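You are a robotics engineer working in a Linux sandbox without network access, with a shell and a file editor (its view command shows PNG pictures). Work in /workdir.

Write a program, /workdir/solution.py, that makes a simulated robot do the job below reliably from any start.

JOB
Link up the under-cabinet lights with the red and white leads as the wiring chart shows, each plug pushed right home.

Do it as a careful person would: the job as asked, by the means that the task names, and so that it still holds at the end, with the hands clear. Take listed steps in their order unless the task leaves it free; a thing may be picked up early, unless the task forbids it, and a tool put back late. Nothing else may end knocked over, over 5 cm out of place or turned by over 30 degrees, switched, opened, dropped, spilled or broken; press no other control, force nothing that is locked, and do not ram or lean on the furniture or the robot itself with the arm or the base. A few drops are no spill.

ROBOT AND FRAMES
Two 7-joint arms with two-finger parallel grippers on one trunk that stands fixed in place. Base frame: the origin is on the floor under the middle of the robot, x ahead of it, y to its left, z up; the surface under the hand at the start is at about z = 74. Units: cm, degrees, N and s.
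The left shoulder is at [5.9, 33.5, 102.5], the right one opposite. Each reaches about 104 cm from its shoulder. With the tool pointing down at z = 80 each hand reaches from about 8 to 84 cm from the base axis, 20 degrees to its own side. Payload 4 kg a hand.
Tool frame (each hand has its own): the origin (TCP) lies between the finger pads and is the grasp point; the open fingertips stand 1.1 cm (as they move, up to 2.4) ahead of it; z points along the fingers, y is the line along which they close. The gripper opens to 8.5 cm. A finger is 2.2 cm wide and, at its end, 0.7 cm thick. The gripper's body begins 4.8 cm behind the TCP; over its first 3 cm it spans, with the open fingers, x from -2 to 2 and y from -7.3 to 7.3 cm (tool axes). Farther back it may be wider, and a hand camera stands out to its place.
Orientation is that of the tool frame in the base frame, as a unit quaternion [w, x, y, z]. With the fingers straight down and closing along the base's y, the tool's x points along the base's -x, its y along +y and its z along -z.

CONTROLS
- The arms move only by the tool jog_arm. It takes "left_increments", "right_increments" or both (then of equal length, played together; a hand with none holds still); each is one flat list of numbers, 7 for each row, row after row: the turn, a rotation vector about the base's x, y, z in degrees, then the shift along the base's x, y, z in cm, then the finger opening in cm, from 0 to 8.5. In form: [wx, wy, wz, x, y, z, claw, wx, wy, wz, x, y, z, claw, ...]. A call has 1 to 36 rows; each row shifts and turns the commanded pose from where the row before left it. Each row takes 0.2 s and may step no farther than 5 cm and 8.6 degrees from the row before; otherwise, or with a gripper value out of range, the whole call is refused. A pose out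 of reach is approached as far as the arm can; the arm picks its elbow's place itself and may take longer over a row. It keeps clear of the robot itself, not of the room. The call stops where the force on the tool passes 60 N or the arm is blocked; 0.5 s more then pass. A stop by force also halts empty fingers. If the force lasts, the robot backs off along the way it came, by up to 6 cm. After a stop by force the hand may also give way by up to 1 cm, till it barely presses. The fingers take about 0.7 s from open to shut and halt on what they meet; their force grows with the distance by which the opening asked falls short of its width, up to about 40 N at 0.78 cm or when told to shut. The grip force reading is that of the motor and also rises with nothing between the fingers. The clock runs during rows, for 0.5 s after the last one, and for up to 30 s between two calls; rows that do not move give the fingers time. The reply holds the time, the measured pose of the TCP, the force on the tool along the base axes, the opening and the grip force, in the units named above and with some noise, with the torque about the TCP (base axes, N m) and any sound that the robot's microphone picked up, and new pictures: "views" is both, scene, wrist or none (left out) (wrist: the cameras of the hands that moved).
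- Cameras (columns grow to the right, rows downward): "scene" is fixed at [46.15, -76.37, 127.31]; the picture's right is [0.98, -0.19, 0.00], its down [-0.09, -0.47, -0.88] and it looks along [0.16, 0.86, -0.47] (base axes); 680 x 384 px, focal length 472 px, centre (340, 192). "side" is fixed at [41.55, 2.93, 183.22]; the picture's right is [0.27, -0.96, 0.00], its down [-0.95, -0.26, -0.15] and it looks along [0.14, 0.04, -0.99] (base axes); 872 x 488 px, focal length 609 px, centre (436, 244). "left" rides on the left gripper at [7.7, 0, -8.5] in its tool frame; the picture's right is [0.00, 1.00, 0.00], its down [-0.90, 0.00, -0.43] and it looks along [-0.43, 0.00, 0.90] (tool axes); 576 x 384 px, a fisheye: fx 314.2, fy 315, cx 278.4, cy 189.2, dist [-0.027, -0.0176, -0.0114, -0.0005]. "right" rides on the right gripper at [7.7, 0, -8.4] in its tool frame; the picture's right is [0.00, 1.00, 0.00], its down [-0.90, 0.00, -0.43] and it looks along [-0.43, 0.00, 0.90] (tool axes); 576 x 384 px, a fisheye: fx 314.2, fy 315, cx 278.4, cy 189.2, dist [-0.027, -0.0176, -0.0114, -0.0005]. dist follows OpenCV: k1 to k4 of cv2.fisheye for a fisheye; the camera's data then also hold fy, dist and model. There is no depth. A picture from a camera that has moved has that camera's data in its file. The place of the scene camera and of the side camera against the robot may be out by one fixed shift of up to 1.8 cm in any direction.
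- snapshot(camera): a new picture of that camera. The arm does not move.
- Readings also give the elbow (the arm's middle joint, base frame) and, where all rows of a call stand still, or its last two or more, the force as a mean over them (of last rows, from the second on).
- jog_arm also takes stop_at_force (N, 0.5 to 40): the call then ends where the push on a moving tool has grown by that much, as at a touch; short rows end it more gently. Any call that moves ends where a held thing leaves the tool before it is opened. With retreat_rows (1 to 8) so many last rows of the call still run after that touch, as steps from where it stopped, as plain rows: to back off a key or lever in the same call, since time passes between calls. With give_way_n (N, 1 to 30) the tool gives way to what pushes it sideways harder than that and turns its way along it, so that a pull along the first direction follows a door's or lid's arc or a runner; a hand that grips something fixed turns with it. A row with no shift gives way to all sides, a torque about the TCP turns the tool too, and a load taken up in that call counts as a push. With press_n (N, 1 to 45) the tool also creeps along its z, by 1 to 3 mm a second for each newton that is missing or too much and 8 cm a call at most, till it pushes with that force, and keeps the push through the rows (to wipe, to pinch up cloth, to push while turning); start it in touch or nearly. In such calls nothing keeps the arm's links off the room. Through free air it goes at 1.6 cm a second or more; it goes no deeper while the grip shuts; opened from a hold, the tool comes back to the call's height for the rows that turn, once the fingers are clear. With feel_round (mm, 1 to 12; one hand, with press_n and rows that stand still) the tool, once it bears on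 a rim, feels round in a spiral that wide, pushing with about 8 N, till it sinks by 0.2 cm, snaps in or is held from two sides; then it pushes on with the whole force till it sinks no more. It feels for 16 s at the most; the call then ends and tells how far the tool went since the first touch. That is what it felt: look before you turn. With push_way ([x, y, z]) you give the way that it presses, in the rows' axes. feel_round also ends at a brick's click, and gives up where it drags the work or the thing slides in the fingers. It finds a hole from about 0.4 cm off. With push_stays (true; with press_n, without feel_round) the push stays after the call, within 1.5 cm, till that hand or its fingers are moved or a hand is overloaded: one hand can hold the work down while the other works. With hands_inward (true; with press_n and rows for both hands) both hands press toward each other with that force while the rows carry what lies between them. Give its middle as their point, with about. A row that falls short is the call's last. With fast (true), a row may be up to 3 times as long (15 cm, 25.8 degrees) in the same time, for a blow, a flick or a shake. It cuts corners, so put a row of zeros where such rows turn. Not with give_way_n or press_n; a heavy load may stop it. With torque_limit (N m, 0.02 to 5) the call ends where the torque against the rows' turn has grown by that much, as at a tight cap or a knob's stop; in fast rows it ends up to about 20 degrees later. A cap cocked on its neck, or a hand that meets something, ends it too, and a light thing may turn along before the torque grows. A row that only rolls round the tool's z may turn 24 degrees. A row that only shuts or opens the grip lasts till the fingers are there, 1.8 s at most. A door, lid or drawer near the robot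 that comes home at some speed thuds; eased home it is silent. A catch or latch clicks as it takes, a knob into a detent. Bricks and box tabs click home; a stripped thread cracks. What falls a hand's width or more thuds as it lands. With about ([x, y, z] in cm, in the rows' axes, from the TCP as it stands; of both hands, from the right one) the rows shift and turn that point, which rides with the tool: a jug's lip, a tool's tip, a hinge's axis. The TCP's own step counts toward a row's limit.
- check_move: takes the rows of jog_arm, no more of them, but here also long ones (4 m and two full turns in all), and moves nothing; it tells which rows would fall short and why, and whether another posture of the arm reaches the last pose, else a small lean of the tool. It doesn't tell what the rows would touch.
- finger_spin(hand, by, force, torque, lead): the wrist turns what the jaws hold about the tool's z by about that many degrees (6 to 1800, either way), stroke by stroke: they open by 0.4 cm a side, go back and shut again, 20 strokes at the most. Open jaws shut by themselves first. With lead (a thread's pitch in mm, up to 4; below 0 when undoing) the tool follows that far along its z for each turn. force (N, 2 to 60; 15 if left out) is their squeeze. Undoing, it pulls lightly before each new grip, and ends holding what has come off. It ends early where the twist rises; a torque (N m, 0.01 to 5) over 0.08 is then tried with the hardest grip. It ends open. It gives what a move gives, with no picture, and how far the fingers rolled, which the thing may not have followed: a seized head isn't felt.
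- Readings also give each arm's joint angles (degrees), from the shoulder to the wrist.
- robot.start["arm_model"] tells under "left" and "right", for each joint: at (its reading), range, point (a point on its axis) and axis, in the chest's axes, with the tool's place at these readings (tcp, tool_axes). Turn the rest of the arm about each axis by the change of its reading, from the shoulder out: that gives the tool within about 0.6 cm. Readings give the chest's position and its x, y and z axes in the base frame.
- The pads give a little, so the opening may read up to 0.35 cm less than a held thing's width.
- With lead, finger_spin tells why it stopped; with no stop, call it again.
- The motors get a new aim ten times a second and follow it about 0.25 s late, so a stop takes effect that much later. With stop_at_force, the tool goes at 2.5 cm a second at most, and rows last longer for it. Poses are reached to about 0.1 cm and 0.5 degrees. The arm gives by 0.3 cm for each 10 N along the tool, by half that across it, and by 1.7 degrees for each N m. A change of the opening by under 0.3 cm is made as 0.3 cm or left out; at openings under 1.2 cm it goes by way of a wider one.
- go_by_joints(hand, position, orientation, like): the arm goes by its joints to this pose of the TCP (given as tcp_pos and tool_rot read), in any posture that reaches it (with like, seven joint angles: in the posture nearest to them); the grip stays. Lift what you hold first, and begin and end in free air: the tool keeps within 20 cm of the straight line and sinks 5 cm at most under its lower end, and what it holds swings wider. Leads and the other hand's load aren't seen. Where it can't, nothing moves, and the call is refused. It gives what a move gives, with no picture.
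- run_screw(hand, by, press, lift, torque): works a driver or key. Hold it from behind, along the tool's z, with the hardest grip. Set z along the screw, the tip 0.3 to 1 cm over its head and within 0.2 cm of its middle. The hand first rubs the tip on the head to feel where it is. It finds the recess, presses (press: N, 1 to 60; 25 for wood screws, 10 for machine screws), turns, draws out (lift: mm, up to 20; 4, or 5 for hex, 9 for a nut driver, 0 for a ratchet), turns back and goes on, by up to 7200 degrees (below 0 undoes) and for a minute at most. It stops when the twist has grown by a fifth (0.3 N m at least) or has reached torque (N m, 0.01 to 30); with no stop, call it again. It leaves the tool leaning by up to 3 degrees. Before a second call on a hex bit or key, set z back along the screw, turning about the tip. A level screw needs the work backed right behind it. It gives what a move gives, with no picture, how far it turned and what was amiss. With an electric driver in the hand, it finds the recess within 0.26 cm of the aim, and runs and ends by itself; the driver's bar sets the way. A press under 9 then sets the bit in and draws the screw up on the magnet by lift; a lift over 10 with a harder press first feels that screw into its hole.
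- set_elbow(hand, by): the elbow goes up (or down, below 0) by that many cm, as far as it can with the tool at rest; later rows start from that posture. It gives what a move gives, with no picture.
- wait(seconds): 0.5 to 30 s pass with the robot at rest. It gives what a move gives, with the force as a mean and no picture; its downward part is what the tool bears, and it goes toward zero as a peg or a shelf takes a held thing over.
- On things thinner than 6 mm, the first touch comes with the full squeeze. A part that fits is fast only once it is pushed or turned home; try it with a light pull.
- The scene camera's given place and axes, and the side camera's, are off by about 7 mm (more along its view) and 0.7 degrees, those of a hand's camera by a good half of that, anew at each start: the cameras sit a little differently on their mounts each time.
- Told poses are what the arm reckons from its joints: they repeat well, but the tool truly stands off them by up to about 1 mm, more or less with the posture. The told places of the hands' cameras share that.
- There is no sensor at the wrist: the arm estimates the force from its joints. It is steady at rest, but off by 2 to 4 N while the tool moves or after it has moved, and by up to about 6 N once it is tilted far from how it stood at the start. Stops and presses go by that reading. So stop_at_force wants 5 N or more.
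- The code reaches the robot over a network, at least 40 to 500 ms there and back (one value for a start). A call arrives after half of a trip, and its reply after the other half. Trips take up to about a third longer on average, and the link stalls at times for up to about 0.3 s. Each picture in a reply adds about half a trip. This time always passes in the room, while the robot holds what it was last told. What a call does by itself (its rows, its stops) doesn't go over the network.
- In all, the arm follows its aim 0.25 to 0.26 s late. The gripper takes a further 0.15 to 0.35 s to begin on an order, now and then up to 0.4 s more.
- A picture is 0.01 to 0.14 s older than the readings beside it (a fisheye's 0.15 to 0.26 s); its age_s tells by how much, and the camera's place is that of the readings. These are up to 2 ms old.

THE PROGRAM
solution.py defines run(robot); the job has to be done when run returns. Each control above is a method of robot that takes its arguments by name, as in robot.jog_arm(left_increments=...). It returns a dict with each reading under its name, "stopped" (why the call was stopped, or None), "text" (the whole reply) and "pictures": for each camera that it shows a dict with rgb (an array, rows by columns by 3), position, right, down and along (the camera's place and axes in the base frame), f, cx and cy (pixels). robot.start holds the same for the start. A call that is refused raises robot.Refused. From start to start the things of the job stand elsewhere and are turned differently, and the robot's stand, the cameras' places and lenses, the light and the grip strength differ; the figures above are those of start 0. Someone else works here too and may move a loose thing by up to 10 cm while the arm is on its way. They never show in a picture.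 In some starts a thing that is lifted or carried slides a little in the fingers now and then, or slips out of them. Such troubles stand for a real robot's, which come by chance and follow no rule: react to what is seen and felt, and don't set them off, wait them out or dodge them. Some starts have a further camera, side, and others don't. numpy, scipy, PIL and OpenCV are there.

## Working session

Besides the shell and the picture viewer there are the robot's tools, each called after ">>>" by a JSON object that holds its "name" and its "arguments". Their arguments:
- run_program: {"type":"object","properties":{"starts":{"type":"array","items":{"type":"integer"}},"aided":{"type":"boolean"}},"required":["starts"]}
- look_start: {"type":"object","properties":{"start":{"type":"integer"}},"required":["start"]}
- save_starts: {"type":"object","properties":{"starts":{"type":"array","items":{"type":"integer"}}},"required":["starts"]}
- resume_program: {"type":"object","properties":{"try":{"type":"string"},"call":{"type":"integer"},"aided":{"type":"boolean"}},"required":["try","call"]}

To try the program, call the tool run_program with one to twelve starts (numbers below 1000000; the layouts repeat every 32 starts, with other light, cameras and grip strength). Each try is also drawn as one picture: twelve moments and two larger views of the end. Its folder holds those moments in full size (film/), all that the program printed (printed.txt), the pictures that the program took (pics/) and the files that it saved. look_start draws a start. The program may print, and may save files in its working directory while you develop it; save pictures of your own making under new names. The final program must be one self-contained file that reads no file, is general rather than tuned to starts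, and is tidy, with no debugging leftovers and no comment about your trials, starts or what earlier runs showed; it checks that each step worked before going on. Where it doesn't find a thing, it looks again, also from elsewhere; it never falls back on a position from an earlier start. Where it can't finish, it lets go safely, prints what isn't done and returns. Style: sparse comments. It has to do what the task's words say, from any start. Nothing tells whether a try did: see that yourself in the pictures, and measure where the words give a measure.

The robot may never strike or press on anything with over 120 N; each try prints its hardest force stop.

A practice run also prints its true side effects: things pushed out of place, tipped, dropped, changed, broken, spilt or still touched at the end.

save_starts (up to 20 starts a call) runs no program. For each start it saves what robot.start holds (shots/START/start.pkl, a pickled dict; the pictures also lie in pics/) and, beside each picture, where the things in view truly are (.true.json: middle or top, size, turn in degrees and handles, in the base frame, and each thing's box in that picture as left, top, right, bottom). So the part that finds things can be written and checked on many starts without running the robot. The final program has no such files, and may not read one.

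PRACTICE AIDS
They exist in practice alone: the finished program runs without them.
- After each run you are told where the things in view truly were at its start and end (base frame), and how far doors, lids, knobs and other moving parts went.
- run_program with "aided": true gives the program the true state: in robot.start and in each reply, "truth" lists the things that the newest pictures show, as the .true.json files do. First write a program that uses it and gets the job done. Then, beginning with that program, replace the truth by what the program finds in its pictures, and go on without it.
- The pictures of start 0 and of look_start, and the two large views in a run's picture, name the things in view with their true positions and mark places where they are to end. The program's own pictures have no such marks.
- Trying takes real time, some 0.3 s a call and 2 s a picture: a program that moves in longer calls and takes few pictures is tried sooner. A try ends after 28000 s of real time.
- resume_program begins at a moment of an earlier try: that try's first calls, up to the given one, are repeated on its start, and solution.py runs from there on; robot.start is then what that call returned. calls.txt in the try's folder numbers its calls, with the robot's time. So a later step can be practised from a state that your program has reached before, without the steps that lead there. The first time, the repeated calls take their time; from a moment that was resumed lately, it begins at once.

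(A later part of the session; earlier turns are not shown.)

```bash
cd /workdir && cat build.sh && wc -l src/*.py && cat src/h_job.py
```

```text
#!/bin/bash
# build.sh dev | final
cd /workdir
if [ "$1" = final ]; then cat src/[a-h]_*.py | grep -v '^ *log(' | grep -v '^ *plug.cost = cost' > solution.py; else cat src/[a-h]_*.py $2 src/z_dev.py > solution.py; fi
python -m py_compile solution.py && wc -l solution.py
  103 src/a_base.py
  117 src/b_batten.py
   55 src/c_sight.py
  235 src/d_leads.py
   95 src/e_arm.py
  104 src/f_grasp.py
   95 src/g_plan.py
  427 src/h_job.py
   43 src/z_dev.py
 1274 total


CAMERA = np.array([7.7, 0.0, -8.5])
# Camera stations for a survey: distance before the batten, height over the table, tilt.
STATIONS = ((30.0, 26.0, -8.0), (20.0, 25.0, -8.0), (10.0, 23.0, -6.0))
SAG = 0.1


class Job:
    def __init__(self, robot):
        self.arms = {hand: Arm(robot, hand) for hand in SIDE}
        self.batten, self.sight, self.table = None, None, TABLE_GUESS
        self.loose, self.seated = [], {}
        self.surveys, self.rewirings, self.checked = 0, 0, False

    # Getting about

    def route(self, arm, goal):
        safe = self.table + 11.0
        up = [shifted(p, (safe - p[2]) * UP) if p[2] < safe - 0.5 else None for p in (arm.aim, goal)]
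        return [p for p in (*up, goal) if p is not None]

    def travel(self, arm, goal, **how):
        return arm.go(*self.route(arm, goal), **how)

    def park(self, arm):
        if not arm.parked:
            self.travel(arm, pose([50, 45 * SIDE[arm.hand], self.table + 21]))
            arm.parked = True

    def use(self, hand):
        self.park(self.arms['left' if hand == 'right' else 'right'])
        return self.arms[hand]

    # Looking

    def find_batten(self):
        for x, y, z in ((55, 22, 22), (50, 30, 28), (58, 16, 25)):
            views = []
            for hand, arm in self.arms.items():
                self.travel(arm, pose([x, y * SIDE[hand], self.table + z]), claw=OPEN, look=True)
                views.append(arm.view())
            guesses = guess_batten(views)
            views = [view for hand in SIDE for view in self.socket_views(hand, guesses[0])] if guesses else []
            for guess in guesses:
                batten, mounts, counts = calibrate(views, guess)
                log('batten', batten.middle, batten.yaw, counts)
                if min(counts.values()) >= 18:
                    self.batten, self.table = batten, batten.table
                    for hand, arm in self.arms.items():
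                        arm.mount = mounts[hand]
                    return True
        return False

    def socket_views(self, hand, batten):
        arm, side = self.use(hand), SIDE[hand]
        for back, aside, up, yaw, tilt, roll in ((7, 0, 4, 0, 15, 0), (9, 0, 7, 35, 15, 0), (9, 0, 7, -20, 15, 0),
                                                 (4, 0, 8, 0, -5, 0), (9, 0, 7, 0, 30, 0), (9, -3, 8, 0, 15, 20),
                                                 (9, 3, 8, 0, 15, -20)):
            arm.go(pose(batten.at(back, 2 + 18 * side + aside, up), batten.yaw + side * yaw, tilt, roll), look=True)
            yield arm.view()

    def station(self, arm, back, along, height, tilt):
        """The pose that puts the camera there, turned outward and then drawn back until it is in easy reach."""
        for k in range(20):
            yaw = self.batten.yaw + SIDE[arm.hand] * min(10 * k, 80)
            camera = self.batten.at(back + 1.5 * max(k - 8, 0), along, height - SOCKET_HEIGHT)
            at = pose(camera - tool(yaw, tilt) @ CAMERA, yaw, tilt)
            if arm.ease(at) > 1.8:
                break
        return at

    def look(self, stations):
        """Take a picture from each station: distance before the batten, along it, height over the table, tilt."""
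        sides = [self.batten.at(back, along)[1] for back, along, _, _ in stations]
        main = 'left' if np.mean(sides) > 0 else 'right'
        outlines = []
        for hand in sorted(SIDE, key=lambda hand: hand == main):
            arm = self.arms[hand]
            own = [self.station(arm, *s) for s, y in zip(stations, sides) if (SIDE[main] * y > -9) == (hand == main)]
            if own and length(own[0][:2] - arm.aim[:2]) > length(own[-1][:2] - arm.aim[:2]):
                own.reverse()
            for goal in own:
                self.travel(self.use(hand), goal, claw=OPEN, step=4.9, look=True)
                outlines.append(arm.outline(self.batten))
        self.sight = Sight(outlines, self.batten)
        log('SIGHT', len(outlines), snapshot(self))

    def survey(self, low=-44, high=44):
        """Look over a stretch of the table, from other places each time, and note the plugs on it."""
        self.surveys += 1
        spots = np.linspace(low - 11, high + 11, max(int((high - low + 22) / 5.0) + 1, 8))
        limits = np.array([-58, 58]) - self.batten.middle[1]
        stations = itertools.islice(itertools.cycle(STATIONS), self.surveys % 3, None)
        self.look([(back, along, *rest) for along, (back, *rest) in zip(np.clip(spots, *limits), stations)])
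        self.note(self.batten.at(32, low - 6), self.batten.at(0.5, high + 6))

    def inspect(self, plug):
        """Look closely at one plug; whether it was found again."""
        gap, along = self.batten.gap(plug.centre), self.batten.offset(plug.centre)
        stations = []
        for back, aside in ((2, -13), (12, -3), (3, 0), (-4, 5), (2, 13)):
            back = max(back, 8.5 - gap)
            stations.append((gap + back, along + aside, 22, max(np.degrees(np.arctan2(back, 22)) - 15, -15)))
        self.look(stations)
        self.note(self.batten.at(gap + 5, along - 6), self.batten.at(max(gap - 6, 0.5), along + 6))
        return plug in self.loose and plug.fresh

    def note(self, corner, opposite):
        """Bring the lists of plugs up to date with those now seen between two corners."""
        for plug in [plug for plug in self.seated.values() if self.sight.lacks(plug)]:
            log('UNSEATED', plug.socket)
            self.unseat(plug)
        low, high = np.minimum(corner, opposite), np.maximum(corner, opposite)
        low[2], high[2] = self.table + 0.65, self.table + 6.5
        old, found = self.loose, self.sight.plugs(low, high, self.seated.values())
        gone = [self.sight.lacks(plug) for plug in old]
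        costs = np.full((len(old), len(found)), 1e3)
        for (i, was), (j, now) in itertools.product(enumerate(old), enumerate(found)):
            if was.colour == now.colour and (gone[i] or was.apart(now) < 3):
                costs[i, j] = np.sqrt(was.apart(now) + 0.5)
        matches = {i: j for i, j in zip(*linear_sum_assignment(costs)) if costs[i, j] < 1e3}
        self.loose = [plug for j, plug in enumerate(found) if j not in matches.values()]
        for i, plug in enumerate(old):
            plug.fresh = i in matches
            if plug.fresh:
                plug.put(found[matches[i]].centre, found[matches[i]].axes)
            if plug.fresh or not (gone[i] or any(other.distance(plug.centre) < 0.3 for other in found)):
                self.loose.append(plug)
        log('found', [(p.colour[0], *np.round([*p.centre[:2], p.centre[2] - self.table, p.yaw, p.cost], 2).tolist()) for p in sorted(found, key=lambda p: -p.centre[1])], 'gone', sum(gone), 'loose', len(self.loose), 'TALLY' if not self.tally() else '')

    def seat(self, plug, name):
        home = seated_plug(self.batten, name)
        plug.put(home.centre, home.axes, sure=True)
        plug.socket, self.seated[name] = name, plug
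        self.loose.remove(plug)

    def unseat(self, plug):
        self.loose.append(self.seated.pop(plug.socket))
        plug.socket, plug.home, plug.presses = None, False, 0

    def waiting(self):
        """The plugs that are in while the socket at the other end of their link is empty."""
        return [plug for name, plug in self.seated.items() if OTHER_END[name] not in self.seated]

    def tally(self):
        return collections.Counter(p.colour for p in (*self.loose, *self.seated.values())) == collections.Counter(COLOUR.values())

    def pair(self, colour):
        ends = [plug for plug in self.loose + self.waiting() if plug.colour == colour]
        pair_up(ends, self.sight, self.loose)
        log('pairs', [(*np.round(p.centre[:2], 1).tolist(), ends.index(p.mate) if p.mate in ends else None, round(float(min(p.trust, 99)))) for p in ends])

    def take_stock(self):
        for _ in range(2):
            self.survey()
            if self.tally():
                break
        for colour in ('red', 'white'):
            self.pair(colour)

    def follow(self, colour):
        """Look over all unfinished leads of a colour and trace their cords."""
        alongs = [self.batten.offset(plug.centre) for plug in self.loose + self.waiting() if plug.colour == colour]
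        self.survey(min(alongs), max(alongs))
        if self.tally():
            self.pair(colour)
        else:
            self.take_stock()

    def review(self):
        """With every socket filled: whether each plug is home and each cord leads where the chart says."""
        self.look([(5, along, 23, -12) for along in np.arange(-42, 43, 6)])
        log('OUT', np.array([self.sight.stands_out(self.seated[name]) for name in SOCKETS]))
        for plug in list(self.seated.values()):
            if self.sight.lacks(plug):
                self.unseat(plug)
            elif self.sight.stands_out(plug) > (0.35 if plug.presses else 0.17):
                plug.home = False
        if self.loose:
            self.take_stock()
        if not all(name in self.seated and self.seated[name].home for name in SOCKETS):
            return False
        self.survey()
        for colour in ('red', 'white'):
            pair_up([plug for plug in self.seated.values() if plug.colour == colour], self.sight, [])
        log('WIRING', [(a, self.seated[a].mate.socket, round(float(min(self.seated[a].trust, 99)))) for _, a, b in CHART if a in self.seated and self.seated[a].mate])
        return len(self.seated) == len(SOCKETS)

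    # Handling

    def take(self, grip, plug=None):
        """Come down and shut. With a plug: only if it still lies there, and whether it is held squarely."""
        arm = self.use(grip.arm.hand)
        log('TAKE', arm.hand, grip.at, 'open', grip.opening, 'cost', grip.cost, 'lean', grip.lean, 'flip', grip.flip, 'slide' if grip.slide is not None else '')
        if not self.travel(arm, grip.above(), claw=grip.opening, look=True):
            return False
        if plug is not None and not Sight([arm.outline(self.batten)], self.batten).shows(plug):
            log('NOT THERE')
            return False
        arm.go(grip.above(5.5), still=0)
        arm.go(grip.at, step=0.5, still=1, stop_at_force=10)
        if length(arm.pose[:3] - grip.at[:3]) < 0.3:
            arm.go(claw=SHUT, still=5, loaded=True)
            if plug is None or self.holds(arm):
                return True
            arm.go(claw=grip.opening, still=3, loaded=True)
        log('MISSED')
        arm.go(grip.above(), step=2)
        return False

    def pick_up(self, grip, plug):
        """Take a loose plug and draw its barrel out from under any cord that lies over it."""
        if not self.take(grip, plug):
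            plug.misses += 1
            return False
        if grip.slide is not None:
            grip.arm.go(shifted(grip.arm.aim, grip.slide), step=0.4, stop_at_force=10)
        return True

    def holds(self, arm):
        return abs(arm.width - PLUG_WIDTH) < 0.22

    def let_go(self, arm, opening=2.3):
        arm.go(claw=opening, still=4, loaded=True)
        arm.go(shifted(arm.aim, -2 * arm.axes[:, 2]), step=1, still=0, loaded=True)
        arm.go(shifted(arm.aim, -5 * arm.axes[:, 2]), step=2.5, still=2)

    def carry(self, grip, start, goal):
        """The way over the plugs that are in and over their cords."""
        height = self.table + 9.0 + min(0.12 * length(goal[:2] - start[:2]), 3.0) - grip.offset[2] + 2.2
        out, back = (max(gap - self.batten.gap(p[:3]), 0) * self.batten.into for gap, p in ((6, start), (5.5, goal)))
        return [shifted(start, 1.5 * UP - out), shifted(start, (height - start[2]) * UP - out),
                shifted(goal, (height - goal[2]) * UP - back)]

    def before(self, grip, name, back):
        return grip.holding(self.batten.at(PLUG_LENGTH / 2 + back, SOCKETS[name], SAG), self.batten.yaw)

    def short_of_home(self, grip):
        return self.batten.gap(grip.held()) - PLUG_LENGTH / 2

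    def push(self, grip, force):
        """Push the held plug straight in, up to a force; whether it snapped home."""
        reach = self.short_of_home(grip) + 0.07 * force
        grip.arm.go(shifted(grip.arm.aim, reach * self.batten.into), step=0.15, still=2, loaded=True, stop_at_force=force)
        log('pushed', force, self.short_of_home(grip))
        return grip.arm.heard('snap')

    def insert(self, grip, plug, name):
        """Carry the plug to its socket and push it home; whether it is in, if only part of the way."""
        arm, ready = grip.arm, self.before(grip, name, 1.8)
        arm.go(*self.carry(grip, arm.aim, ready), step=1.7)
        if self.holds(arm):
            arm.go(ready, step=0.5, look=True, stop_at_force=12)
        if not self.holds(arm) or length(arm.pose[:3] - ready[:3]) > 0.5:
            return False
        arm.go(self.before(grip, name, 1.4), step=0.3, still=2)
        arm.heard('snap')
        snapped = self.push(grip, 9)
        if self.holds(arm) and not snapped and self.short_of_home(grip) > 0.85:
            arm.go(still=2, press_n=25, feel_round=6, push_way=[float(value) for value in self.batten.into])
            snapped = arm.heard('snap')
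            log('FELT', self.short_of_home(grip))
        if self.holds(arm) and (snapped or self.short_of_home(grip) < 0.85):
            plug.home = self.push(grip, 30) or snapped or self.holds(arm) and self.push(grip, 40)
            return plug.home or self.short_of_home(grip) < 0.5
        return False

    def take_seated(self, plug):
        """Grip a plug that is in a socket, squarely; the grip, or None."""
        self.inspect(plug)
        if plug.socket is None:
            return None
        standing = Plug(plug.colour, plug.centre - np.clip(self.sight.stands_out(plug), 0, 1) * plug.way, plug.axes)
        grips = plug_grips(standing, self.sight, [other for other in self.seated.values() if other is not plug], self.arms.values())
        square = [g for g in grips if abs(wrap(g.at[3] - plug.yaw)) < 1 and abs((g.at[:3] - plug.centre) @ self.batten.along) < 0.1]
        grip = self.first_in_reach(square, lambda grip: [shifted(grip.at, 2.2 * self.batten.into)])
        return grip if grip is not None and self.take(grip, standing) else None

    def press(self, plug):
        """Push a plug that is only part of the way in right home."""
        log('PRESS', plug.socket)
        plug.presses += 1
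        grip = self.take_seated(plug)
        if grip is not None:
            grip.arm.heard('snap')
            plug.home = self.push(grip, 30) or self.push(grip, 40) or self.short_of_home(grip) < 0.1
            self.let_go(grip.arm)

    def unplug(self, plug):
        log('UNPLUG', plug.socket)
        grip = self.take_seated(plug)
        if grip is not None:
            grip.arm.go(shifted(grip.arm.aim, -3 * self.batten.into), step=0.2, loaded=True)
            self.unseat(plug)
            self.put_down(grip, plug, plug.centre - 12 * plug.way)

    def free_spots(self, plug, wish):
        """Places on the table for a plug, the best first: clear of other things and near the wished one."""
        backs, alongs = np.meshgrid(np.arange(7, 25.1, 1.5), np.arange(-42, 42.1, 1.5))
        spots = self.batten.at(backs.reshape(-1, 1), alongs.reshape(-1, 1), PLUG_WIDTH / 2 - SOCKET_HEIGHT)
        things = [other.spine for other in self.loose if other is not plug]
        things += [other.cord for other in self.loose if other.cord is not None and plug not in (other, other.mate)]
        for name, other in self.seated.items():
            end = self.seated.get(OTHER_END[name])
            things.append(likely_cord(other, end) if end else other.tail - np.arange(14)[:, None] * other.way)
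        room = cKDTree(np.concatenate(things + [[self.batten.middle]])[:, :2]).query(spots[:, :2])[0]
        costs = 0.12 * length((spots - wish)[:, :2]) + np.maximum(5.5 - room, 0) ** 2 / 4 + 9 * (np.abs(spots[:, 1]) > 48)
        if plug.mate is not None:
            costs += np.maximum(length(spots - plug.mate.centre) - 26, 0)
        return spots[np.argsort(costs)]

    def put_down(self, grip, plug, wish):
        arm = grip.arm
        if self.holds(arm) and self.batten.gap(grip.held()) < 3.5:
            arm.go(shifted(arm.aim, -1.5 * self.batten.into), step=0.3, loaded=True)
        if self.holds(arm):
            goals = (grip.holding(spot, self.batten.yaw) for spot in self.free_spots(plug, wish)[:150:3])
            goals = (goal for goal in goals if arm.ease(goal) > 1 and arm.reaches(*self.carry(grip, arm.aim, goal), goal))
            goal = next(goals, grip.at if self.batten.gap(grip.at[:3]) > 4 else shifted(grip.at, -8 * self.batten.into - 3 * UP))
            log('PUT', goal)
            arm.go(*self.carry(grip, arm.aim, goal), shifted(goal, 2.5 * UP), step=2)
            arm.go(goal, step=0.4, stop_at_force=6)
        if self.holds(arm):
            plug.put(grip.held(), turn('z', arm.pose[3] - grip.flip), sure=True)
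        log('DROPPED' if not self.holds(arm) else 'down')
        self.let_go(arm, 3.0)

    def drag(self, plug):
        """Pull a plug that can't be taken into the clear by its own cord."""
        plug.drags, plug.misses = plug.drags + 1, 0
        self.follow(plug.colour)
        if plug not in self.loose or plug.cord is None:
            log('NO CORD')
            return
        way = heading(plug.yaw)
        shifts = (self.free_spots(plug, plug.centre - 5 * way) - plug.centre) * [1, 1, 0]
        fitting = (length(shifts) > 3.5) & (-shifts @ way > 0.45 * length(shifts))
        shift = shifts[fitting][0] if fitting.any() else -4 * way
        trails = cord_grips(plug, self.sight, self.seated.values(), self.arms.values())

        def pull(grip):
            end = plug.centre + shift * (1 + trails[grip] / length(shift))
            goal = grip.holding(np.r_[end[:2], self.table + 0.8], np.degrees(np.arctan2(-shift[1], -shift[0])))
            goal[3] = grip.at[3] + np.clip(wrap(goal[3] - grip.at[3]), -30, 30)
            back = shifted(grip.at, 0.8 * UP - 2.5 * heading(grip.at[3] - grip.flip))
            return [shifted(grip.at, 0.6 * UP), back, shifted(goal, 2 * UP), goal]

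        grip = self.first_in_reach(trails, pull)
        log('DRAG', plug.centre, shift, trails.get(grip))
        if grip is not None and self.take(grip):
            grip.arm.go(*pull(grip), step=0.5, stop_at_force=12)
            self.let_go(grip.arm, 2.0)
            plug.put(plug.centre + shift, plug.axes, sure=True)

    def first_in_reach(self, grips, beyond):
        """The best of these grips for which the arm can do the taking and the moves that follow."""
        ranks = {}
        for grip in grips:
            ease = min(grip.arm.ease(at) for at in (grip.at, *beyond(grip)))
            if ease > 0.5:
                ranks[grip] = grip.cost + 0.2 * grip.arm.parked + 0.15 * max(2.5 - ease, 0)
        asked = set()
        for grip in sorted(ranks, key=ranks.get):
            kind = grip.arm, round(grip.at[3]), grip.lean
            if kind not in asked and len(asked) < 24:
                asked.add(kind)
                arm = self.use(grip.arm.hand)
                if arm.reaches(*self.route(arm, grip.above()), grip.at, *beyond(grip)):
                    return grip
        return None

    def connect(self, plug, name):
        """One go at getting a plug into a socket; where that can't be done at once, move it to a better place."""
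        grips = plug_grips(plug, self.sight, self.seated.values(), self.arms.values()) if plug.misses < 2 else []
        log('CONNECT', name, plug.centre, plug.yaw, np.degrees(plug.way[2]), 'best', min((g.cost for g in grips), default=None))
        grips = [grip for grip in grips if grip.cost < 1.2 + 0.6 * plug.drags]
        to_socket = lambda grip: [*self.carry(grip, grip.at, self.before(grip, name, 1.8)), self.before(grip, name, -1.5)]
        direct = self.first_in_reach([grip for grip in grips if not grip.flip], to_socket)
        grip = direct or self.first_in_reach(grips, lambda grip: [])
        if grip is None:
            self.drag(plug)
        elif self.pick_up(grip, plug):
            if direct and self.insert(grip, plug, name):
                self.let_go(grip.arm)
                self.seat(plug, name)
                log('SEATED', name, plug.home)
                return
            wish, side = self.batten.at(13, SOCKETS[name]), SIDE[grip.arm.hand]
            wish[1] = side * max(side * wish[1], -6)
            self.put_down(grip, plug, wish)

    def step(self):
        log('STEP', save(self))
        unsure = [plug for plug in self.seated.values() if not plug.home]
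        if unsure:
            self.press(unsure[0]) if unsure[0].presses < 2 else self.unplug(unsure[0])
            return
        if len(self.seated) == len(SOCKETS):
            self.checked = self.review()
            return
        if self.waiting():
            self.follow(self.waiting()[0].colour)
        if self.waiting():
            plug, name = self.waiting()[0].mate, OTHER_END[self.waiting()[0].socket]
        else:
            plug, name = next_lead(self.loose, self.seated, self.batten)
        if plug in self.loose and self.inspect(plug):
            self.connect(plug, name)
        else:
            self.take_stock()

    def work(self):
        self.take_stock()
        for _ in range(45):
            if not self.checked:
                self.step()


def run(robot):
    job = Job(robot)
    if job.find_batten():
        job.work()
    for arm in job.arms.values():
        job.park(arm)
    missing = [name for name in SOCKETS if name not in job.seated or not job.seated[name].home]
    print('Not done: no plug is home in ' + ', '.join(missing) if missing else 'All seven leads are plugged in.')
```

```bash
cd /workdir && cat src/a_base.py src/e_arm.py src/f_grasp.py src/g_plan.py src/z_dev.py
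```

```text
"""Wire up the under-cabinet lights: find the batten and the leads with the hand cameras, then plug in each lead."""
import collections
import functools
import itertools

import cv2
import numpy as np
from scipy import ndimage
from scipy.optimize import least_squares, linear_sum_assignment
from scipy.spatial import cKDTree
from scipy.spatial.transform import Rotation

# Sockets from left to right, with their distance along the batten from its middle (cm).
SOCKETS = {
    'driver OUT': 33.95, 'sensor IN': 28.25, 'sensor OUT': 24.65, 'dimmer IN': 19.45, 'dimmer OUT': 15.85,
    'light A': 9.25, 'light B': 1.25, 'splitter 1': -5.15, 'splitter 2': -8.75, 'splitter IN': -12.35,
    'splitter 3': -15.95, 'splitter 4': -19.55, 'light C': -25.95, 'light D': -33.95,
}
SOCKET_HEIGHT = 4.1
LABEL_HEIGHT, LABEL_WIDTH, LABEL_PROUD = 1.6, 2.8, 0.35
TABLE_GUESS = 74.0

UP = np.array([0.0, 0.0, 1.0])
DOWN = np.diag([-1.0, 1.0, -1.0])
SIDE = {'left': 1, 'right': -1}


def turn(axis, degrees):
    return Rotation.from_euler(axis, degrees, degrees=True).as_matrix()


def tool(yaw, tilt=0.0, roll=0.0):
    """Fingers down, leaning forward by tilt, with the camera behind them as seen along yaw."""
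    return turn('z', yaw) @ turn('x', roll) @ turn('y', -tilt) @ DOWN


def heading(yaw):
    return np.array([np.cos(np.radians(yaw)), np.sin(np.radians(yaw)), 0.0])


def wrap(degrees):
    return (degrees + 180.0) % 360.0 - 180.0


def length(v):
    return np.linalg.norm(v, axis=-1)


class View:
    """A fisheye picture of a hand camera; mount is the correction of its told place."""

    def __init__(self, picture, hand, mount):
        self.rgb = np.ascontiguousarray(picture['rgb'])
        self.hand = hand
        self.size = np.array(self.rgb.shape[1::-1])
        self.focal = np.array([picture['f'], picture.get('fy', picture['f'])])
        self.centre = np.array([picture['cx'], picture['cy']])
        self.dist = np.array(picture.get('dist', np.zeros(4)))
        u, _, v = np.linalg.svd(np.array([picture['right'], picture['down'], picture['along']], float))
        self.told = np.array(picture['position'], float), u @ v
        self.remount(mount)

    def remount(self, mount):
        place, axes = self.told
        self.axes = Rotation.from_rotvec(mount[:3]).as_matrix() @ axes
        self.place = place + mount[3:] @ axes

    def bend(self, angle):
        a2, k = angle * angle, self.dist
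        return angle * (1 + a2 * (k[0] + a2 * (k[1] + a2 * (k[2] + a2 * k[3]))))

    def project(self, points):
        q = (np.asarray(points, float) - self.place) @ self.axes.T
        r = np.hypot(q[..., 0], q[..., 1]) + 1e-9
        angle = np.arctan2(r, q[..., 2])
        radius = np.where(angle < 1.15, self.bend(angle), 9.0)
        return q[..., :2] * (radius / r)[..., None] * self.focal + self.centre

    def ray(self, pixels):
        a = (np.asarray(pixels, float) - self.centre) / self.focal
        r = length(a) + 1e-9
        angles = np.linspace(0, 1.25, 1000)
        angle = np.interp(r, self.bend(angles), angles)
        return np.concatenate([a * (np.sin(angle) / r)[..., None], np.cos(angle)[..., None]], -1) @ self.axes

    def inside(self, pixels, margin=2):
        within = ((pixels > margin) & (pixels < self.size - 1 - margin)).all(-1)
        return within & (length((pixels - self.centre) / self.focal) < 0.97)


def sample(image, pixels):
    """Bilinear look-up at an array of pixel positions of any shape."""
    flat = np.asarray(pixels, np.float32).reshape(-1, 2)
    count = len(flat)
    flat = np.concatenate([flat, np.zeros((-count % 512 or 512, 2), np.float32)]).reshape(-1, 512, 2)
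    values = cv2.remap(image, flat, None, cv2.INTER_LINEAR, borderMode=cv2.BORDER_CONSTANT)
    return values.reshape((-1,) + image.shape[2:])[:count].reshape(np.shape(pixels)[:-1] + image.shape[2:])


def peak(before, at, after):
    return 0.5 * (before - after) / min(before - 2 * at + after, -1e-9)




OPEN, SHUT = 8.5, 0.0


def pose(point, yaw=0.0, tilt=0.0, roll=0.0):
    return np.r_[point, yaw, tilt, roll]


def shifted(start, shift):
    return start + np.r_[shift, 0, 0, 0]


def own_yaw(hand, yaw):
    """The same heading within the wrist's range, which lies mostly to the hand's own side."""
    return wrap(yaw - 70 * SIDE[hand]) + 70 * SIDE[hand]


class Arm:
    """Poses are x, y, z, yaw, tilt, roll; aim is the commanded one, from which the next increments count."""

    def __init__(self, robot, hand):
        self.robot, self.hand = robot, hand
        self.mount, self.claw, self.parked, self.sounds = np.zeros(6), OPEN, False, ''
        model = robot.start['arm_model'][hand]
        shoulder, elbow, wrist = np.array(model['point'])[1::2]
        self.shoulder = robot.start['chest position'] + shoulder @ np.array(robot.start['chest axes'])
        self.span, self.hand_length = length(elbow - shoulder) + length(wrist - elbow), length(wrist - model['tcp'])
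        self.read(robot.start)
        self.aim = self.pose

    def read(self, reply):
        self.reply = reply
        w, x, y, z = reply[self.hand + '_tool_rot']
        self.axes = Rotation.from_quat([x, y, z, w]).as_matrix()
        yaw, roll, tilt = Rotation.from_matrix(self.axes @ DOWN).as_euler('ZXY', degrees=True)
        self.pose = pose(reply[self.hand + '_tcp_pos'], own_yaw(self.hand, yaw), -tilt, roll)
        self.width = reply[self.hand + '_gripper_width']
        self.force = np.array(reply[self.hand + '_ft_force'])

    def rows(self, poses, step, swing):
        rows, last = [], self.aim
        for goal in poses:
            count = int(max(length(goal[:3] - last[:3]) / step, np.abs(goal[3:] - last[3:]).sum() / swing)) + 1
            for here in np.linspace(last, goal, count + 1)[1:]:
                spin = Rotation.from_matrix(tool(*here[3:]) @ tool(*last[3:]).T).as_rotvec(degrees=True)
                rows.append([*spin, *(here[:3] - last[:3]), self.claw])
                last = here
        return rows

    def flat(self, rows):
        return {self.hand + '_increments': [float(value) for row in rows for value in row]}

    def ease(self, at):
        """Roughly how many cm a pose lies within reach, by the stretch of the arm and the turn of the wrist."""
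        out = at[:3] - self.hand_length * tool(*at[3:])[:, 2] - self.shoulder
        slack, side = self.span - length(out), SIDE[self.hand]
        least_yaw = side * np.degrees(np.arctan2(out[1], out[0])) - 11 * np.sqrt(max(slack, 0))
        return min(slack, (side * at[3] - least_yaw) / 6 + 0.5, (205 - side * at[3]) / 6)

    def reaches(self, *poses):
        try:
            return 'every row is in reach' in self.robot.check_move(**self.flat(self.rows(poses, 25, 45)))['text']
        except self.robot.Refused:
            return False

    def go(self, *poses, claw=None, step=4.0, still=1, look=False, loaded=False, **how):
        """Move through the poses; False if the move was stopped or fell short."""
        self.claw = self.claw if claw is None else claw
        self.parked = False
        rows = self.rows(poses, step, 7.5) + [[0] * 6 + [self.claw]] * (4 if look else still)
        while rows:
            now, rows = rows[:36], rows[36:]
            self.read(self.robot.jog_arm(**self.flat(now), views='wrist' if look else 'none', **how))
            self.sounds += ''.join(line for line in self.reply['text'].splitlines() if line.startswith('heard'))
            if self.reply['stopped']:
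                break
        goal = poses[-1] if poses else self.aim
        off = max(length(self.pose[:3] - goal[:3]), 0.15 * np.abs(self.pose[3:] - goal[3:]).max())
        log(self.hand, 'go', goal, 'off', self.pose - goal, 'F', self.force, 'w', self.width, how or '', [l[:110] for l in self.reply['text'].splitlines() if not l.startswith(('left_', 'right_', 'chest', 'time', 'left joints', 'right joints', 'Pictures', 'stops so'))] or '')
        lost = self.reply['stopped'] or 'press_n' in how or (not loaded and off > (0.06 if look or still > 1 else 0.3))
        self.aim = self.pose if lost else goal
        return not self.reply['stopped'] and off < 0.5

    def view(self):
        picture = self.reply['pictures'].get(self.hand) or self.robot.snapshot(camera=self.hand)['pictures'][self.hand]
        return View(picture, self.hand, self.mount)

    def outline(self, batten):
        return Outline(self.view(), batten, self.pose[:3], self.axes, self.width)

    def heard(self, sound):
        """Whether this sound came since it was last asked for."""
        came, self.sounds = sound in self.sounds, self.sounds.replace(sound, '')
        return came


VOXEL = 0.15


def within_gripper(points, at, opening, margin=0.0, inner=0.0):
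    """Which points the gripper meets as it comes down to a pose and shuts to an inner half width."""
    x, y, z = ((points - at[:3]) @ tool(*at[3:])).T
    rise = fingertip(opening) - z
    wide = opening / 2 + np.interp(rise, [0.6, 0.7, 3.8, 4.2, 10], [0.7, 1.35, 1.35, 3.1, 5.6])
    deep = np.interp(rise, [3.7, 4.1, 11, 12], [1.1, 2.0, 2.0, 5.0])
    fingers = (rise > -margin) & (np.abs(x) < deep + margin) & (np.abs(y) < wide + margin) & ((np.abs(y) > inner) | (rise > 6))
    return fingers | ((rise > 8) & (x > 0) & (x < 10.5) & (np.abs(y) < 3))


def fixtures(batten, seated, near):
    """Points on the batten, the chart behind it and the plugs that are in, around a place."""
    along = (near - batten.middle) @ batten.along + np.arange(-14, 14, 0.3)
    profile = [(LABEL_PROUD, up) for up in np.arange(-4, -1, 0.5)] + [(0, up) for up in np.arange(-1, 1.4, 0.4)]
    profile += [(-back, 1.3) for back in np.arange(0.5, 8, 0.5)] + [(-9, up) for up in np.arange(0, 26, 1.0)]
    points = [batten.at(back, along[:, None], up) for back, up in profile]
    body = box_points((-3.0, -0.65, -0.65), (1.3, 0.65, 0.65), (12, 4, 3))
    return np.concatenate(points + [plug.centre + body @ plug.axes.T for plug in seated])


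class Grip:
    """A way to take something: offset is where it then sits in the tool frame, level when the tool's tilt is lean."""

    def __init__(self, arm, at, opening, cost, point, lean=0, flip=0, slide=None):
        self.arm, self.opening, self.cost, self.lean, self.flip, self.slide = arm, opening, cost, lean, flip, slide
        self.at = pose(at[:3], own_yaw(arm.hand, at[3]), at[4])
        self.offset = (point - at[:3]) @ tool(*at[3:]) * [1, 0, 1]

    def above(self, height=7.0):
        return shifted(self.at, -height * tool(*self.at[3:])[:, 2])

    def holding(self, point, yaw):
        """The pose that puts what is held at a point, heading along yaw."""
        yaw = own_yaw(self.arm.hand, yaw + self.flip)
        return pose(point - tool(yaw, self.lean) @ self.offset, yaw, self.lean)

    def held(self):
        return self.arm.pose[:3] + self.arm.axes @ self.offset


def solid_near(sight, centre, radius, depth=0.03):
    table = sight.batten.table
    spans = (np.arange(c - radius, c + radius, VOXEL) for c in centre[:2])
    grid = np.stack(np.meshgrid(*spans, np.arange(table + 0.15, max(table + 7, centre[2] + 3), VOXEL)), -1)
    return sight.solid(grid.reshape(-1, 3), depth)


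def crowding(points, at, opening, inner):
    """The volume that the fingers would meet, and a little for what they would pass closely."""
    close = points[within_gripper(points, at, opening, 0.3, inner)]
    return VOXEL ** 3 * (within_gripper(close, at, opening, 0.0, inner).sum() + 0.1 * len(close))


def plug_grips(plug, sight, seated, arms):
    """Ways to take a plug by its sides, with a cost that is over 1 where something lies in the way."""
    table, pitch = sight.batten.table, np.degrees(np.arcsin(plug.way[2]))
    fixed = fixtures(sight.batten, seated, plug.centre)
    others = solid_near(sight, plug.centre, 5.0)
    ahead, beside, over = ((others - plug.centre) @ turn('z', plug.yaw)).T
    foreign = (plug.distance(others) > 0.3) & (np.abs(beside) > 0.9)
    hooked = (foreign & (np.abs(ahead - 2) < 1) & (np.abs(beside) < 1.6) & (over > 0.05)).sum() > 3
    slide = 0.2 * UP - 2.4 * heading(plug.yaw) if hooked and sight.batten.gap(plug.tail - 2.4 * plug.way) > 2 else None
    others, grips = others[foreign], []
    for flip, skew, lean, (clear, ignored), (back, aside, play) in itertools.product(
            (0, 180), (0, -12, 12, -24, 24), (7, 0, 15, 24), ((0.2, 0.25), (0.42, 0.78)),
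            ((0.3, 0, 0.65), (0.3, 0, 0.35), (0.3, 0.25, 0.55), (0.3, -0.25, 0.55), (0.9, 0, 0.35), (0.0, 0, 0.35))):
        tilt = lean + (-pitch if flip else pitch)
        opening = PLUG_WIDTH / np.cos(np.radians(skew)) + 2.2 * np.tan(np.radians(abs(skew))) + 2 * play
        tip = plug.centre - back * plug.way + aside * heading(plug.yaw + 90)
        tip[2] = max(tip[2] - 0.35, table + clear + 1.1 * abs(np.sin(np.radians(tilt))))
        axes = tool(plug.yaw + flip + skew, tilt)
        at = pose(tip - fingertip(PLUG_WIDTH) * axes[:, 2], plug.yaw + flip + skew, tilt)
        if abs(tilt) > 40 or within_gripper(fixed, at, opening, 0.2).any():
            continue
        cost = 12 * crowding(others[others[:, 2] > table + ignored], at, opening, 0.0)
        cost += 0.008 * (abs(skew) + abs(lean - 7)) + 0.0005 * abs(skew) * lean
        cost += 0.1 * (0.65 - play) + 0.15 * abs(back - 0.3) + 0.03 * (clear > 0.3)
        grips += [Grip(arm, at, opening, cost, plug.centre, lean, flip, slide) for arm in arms]
    return grips


def cord_grips(plug, sight, seated, arms):
    """Ways to pinch a plug's own cord, each with the length of cord between the fingers and the plug's centre."""
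    table, grips = sight.batten.table, {}
    for index in range(2, min(len(plug.cord) - 3, 44), 2):
        point, way = plug.cord[index], plug.cord[index - 2] - plug.cord[index + 2]
        if sight.batten.gap(point) > 29 or abs(way[2]) > 0.6 * length(way):
            continue
        others, fixed = solid_near(sight, point, 3.3), fixtures(sight.batten, seated, point)
        own = np.concatenate([np.linspace(a, b, 4) for a, b in zip(plug.cord, plug.cord[1:index + 10])])
        others = others[cKDTree(own * [1, 1, 0.6]).query(others * [1, 1, 0.6])[0] > 0.42]
        for flip, skew, opening in itertools.product((0, 180), (0, -20, 20), (2.0, 1.5)):
            yaw = np.degrees(np.arctan2(way[1], way[0])) + flip + skew
            at = pose([*point[:2], max(point[2] - 0.4, table + 0.05) + fingertip(0)], yaw)
            if within_gripper(fixed, at, opening, 0.2).any():
                continue
            cost = 12 * crowding(others, at, opening, -1.0) + 0.03 * index + 0.01 * abs(skew) + 0.2 * (2.0 - opening)
            grips.update({Grip(arm, at, opening, cost, point, flip=flip): index * CORD_STEP + 2.3 for arm in arms})
    return grips


CHART = (('red', 'driver OUT', 'sensor IN'), ('red', 'sensor OUT', 'dimmer IN'), ('red', 'dimmer OUT', 'splitter IN'),
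         ('white', 'splitter 1', 'light A'), ('white', 'splitter 2', 'light B'),
         ('white', 'splitter 3', 'light C'), ('white', 'splitter 4', 'light D'))
COLOUR = {name: colour for colour, *names in CHART for name in names}
OTHER_END = {a: b for _, *names in CHART for a, b in (names, names[::-1])}
UNTRACED = 75.0


def seated_plug(batten, name):
    return Plug(COLOUR[name], batten.at(PLUG_LENGTH / 2, SOCKETS[name]), turn('z', batten.yaw), name)


def likely_cord(a, b):
    """Roughly how a cord lies between two plugs."""
    t = np.linspace(0, 1, 50)[:, None]
    for handle in np.arange(26, 1, -1.5):
        first, second = a.tail - handle * heading(a.yaw), b.tail - handle * heading(b.yaw)
        curve = (1 - t) ** 3 * a.tail + 3 * t * (1 - t) * ((1 - t) * first + t * second) + t ** 3 * b.tail
        if length(np.diff(curve, axis=0)).sum() < CORD_LENGTH:
            break
    return curve


def cover(cord, plug):
    """From 0 to 1: how far a cord lies in the way of taking a plug."""
    return float(np.clip((3.3 - length((cord - plug.centre)[:, :2]).min()) / 1.8, 0, 1))


def matchings(items):
    if not items:
        yield []
    for other in items[1:]:
        for rest in matchings([item for item in items[1:] if item is not other]):
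            yield [(items[0], other)] + rest


def pair_up(ends, sight, others):
    """Set mate, cord and trust of each end from the cords traced now and from what was known before."""
    if len(ends) % 2:
        ends = ends + [Plug(None, np.zeros(3), np.eye(3))]
    traces = {end: sight.trace(end, [e for e in ends if e is not end], others) for end in ends}
    costs = {}
    for a, b in itertools.combinations(ends, 2):
        traced = min(traces[a].get(b, (UNTRACED,))[0], traces[b].get(a, (UNTRACED,))[0], UNTRACED)
        side_by_side = abs(length(a.centre - b.centre) - 4.8) < 1.2 and a.way @ b.way > 0.95
        costs[a, b] = traced - (min(a.trust, b.trust, 12) if a.mate is b else 3 * (side_by_side and a.mate is b.mate))
        log('  trace', a.centre[:2], b.centre[:2], traced, costs[a, b]) if traced < UNTRACED or a.mate is b else None
    ranked = sorted(((sum(costs[pair] for pair in pairs), pairs) for pairs in matchings(ends)), key=lambda m: m[0])
    for pair in ranked[0][1]:
        margin = next((cost for cost, pairs in ranked if pair not in pairs), np.inf) - ranked[0][0]
        for a, b in (pair, pair[::-1]):
            a.mate, a.trust = b, margin
            out, back = traces[a].get(b, (np.inf,)), traces[b].get(a, (np.inf,))
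            if min(out[0], back[0]) < UNTRACED:
                a.cord = out[1] if out[0] < back[0] + 10 else back[1][::-1]
            else:
                a.cord = traces[a].get(None, (0, None))[1]


def next_lead(loose, seated, batten):
    """The plug to take next and its socket, such that finished loops cover few of the plugs that are still loose."""
    leads = [(a, a.mate) for i, a in enumerate(loose) if a.mate in loose[i + 1:]]
    homes = {name: seated_plug(batten, name) for name in SOCKETS}
    loops = {link: likely_cord(homes[link[1]], homes[link[2]]) for link in CHART}
    covers = {(link, lead): sum(cover(loops[link], plug) for plug in lead) for link in CHART for lead in leads}

    def effort(plug, name):
        sides = np.array([plug.centre[1], homes[name].centre[1]])
        across = sides.min() < -11 and sides.max() > 11
        return (length(plug.centre - homes[name].centre) / 22) ** 2 + 0.6 * across + max(plug.drags - 1, 0)

    @functools.cache
    def opening(link, lead):
        options = []
        for (first, second), (name, other) in itertools.product((lead, lead[::-1]), (link[1:], link[:0:-1])):
            crossed = (first.centre - second.centre) @ batten.along * (SOCKETS[name] - SOCKETS[other]) < 0
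            cost = effort(first, name) + effort(second, other) + 0.2 * effort(first, name) + 0.5 * crossed
            options.append((cost + cover(likely_cord(homes[name], second)[:30], second), first, name))
        return min(options, key=lambda option: option[0])

    @functools.cache
    def best(links, leads):
        options = [(0.0, None, None)] if not links or not leads else []
        for link, lead in itertools.product(links, leads):
            if link[0] == lead[0].colour:
                cost, plug, name = opening(link, lead)
                rest = tuple(other for other in leads if other is not lead)
                cost += sum(covers[link, other] for other in rest)
                cost += 0.4 * sum(cover(other[0].cord, p) for other in rest if other[0].cord is not None for p in lead)
                options.append((cost + best(tuple(k for k in links if k is not link), rest)[0], plug, name))
        return min(options, key=lambda option: option[0], default=(99.0, None, None))

    return best(tuple(link for link in CHART if not set(link[1:]) & set(seated)), tuple(leads))[1:]


import pickle as _pk, time as _tm
class _Rec:
    """Development only: records every call."""
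    def __init__(s, robot):
        s._r = robot; s.start = robot.start; s.Refused = robot.Refused; s._f = open('rec.pkl', 'wb'); s.n = 0; s.t = 0
        s._put('start', {}, robot.start)
    def _put(s, name, k, r):
        if isinstance(r, dict):
            r = dict(r); r['pictures'] = {c: {a: b for a, b in p.items() if a != 'rgb'} for c, p in (r.get('pictures') or {}).items()}
        _pk.dump((s.n, name, k, r), s._f); s._f.flush()
    def __getattr__(s, name):
        def call(**k):
            s.n += 1
            try: r = getattr(s._r, name)(**k)
            except s.Refused as e:
                s._put(name, k, 'refused: %s' % e); raise
            s._put(name, k, r); s.t = r.get('time', s.t); return r
        return call
_log = open('log.txt', 'w'); _rec = None
def log(*a):
    print('[%s %.0f]' % (_rec.n, _rec.t), *[np.round(x, 2).tolist() if isinstance(x, (np.ndarray, float, np.floating)) else x for x in a], file=_log, flush=True)
def snapshot(job):
    import copy
    _pk.dump((_rec.n, [(o.view.told[0], o.view.hand) for o in job.sight.outlines], np.r_[job.batten.middle, job.batten.yaw], {h: a.mount for h, a in job.arms.items()},
              [(p.colour, p.centre, p.axes, p.socket) for p in (*job.loose, *job.seated.values())]), _sf); _sf.flush()
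    return ''
_sf = open('sights.pkl', 'wb')
_jf = open('jobs.pkl', 'wb')
def save(job):
    plugs = [*job.loose, *job.seated.values()]
    rows = [{k: (plugs.index(v) if v in plugs else None) if k == 'mate' else v for k, v in p.__dict__.items()} for p in plugs]
    arms = {h: {k: v for k, v in a.__dict__.items() if k not in ('robot', 'reply')} for h, a in job.arms.items()}
    _pk.dump((_rec.n, rows, arms, np.r_[job.batten.middle, job.batten.yaw], job.surveys), _jf); _jf.flush()
    return ''
_run = run
def run(robot):
    global _rec
    _rec = _Rec(robot)
    try: _run(_rec)
    except Exception:
        import traceback; log(traceback.format_exc()); print(traceback.format_exc()[-600:])
```

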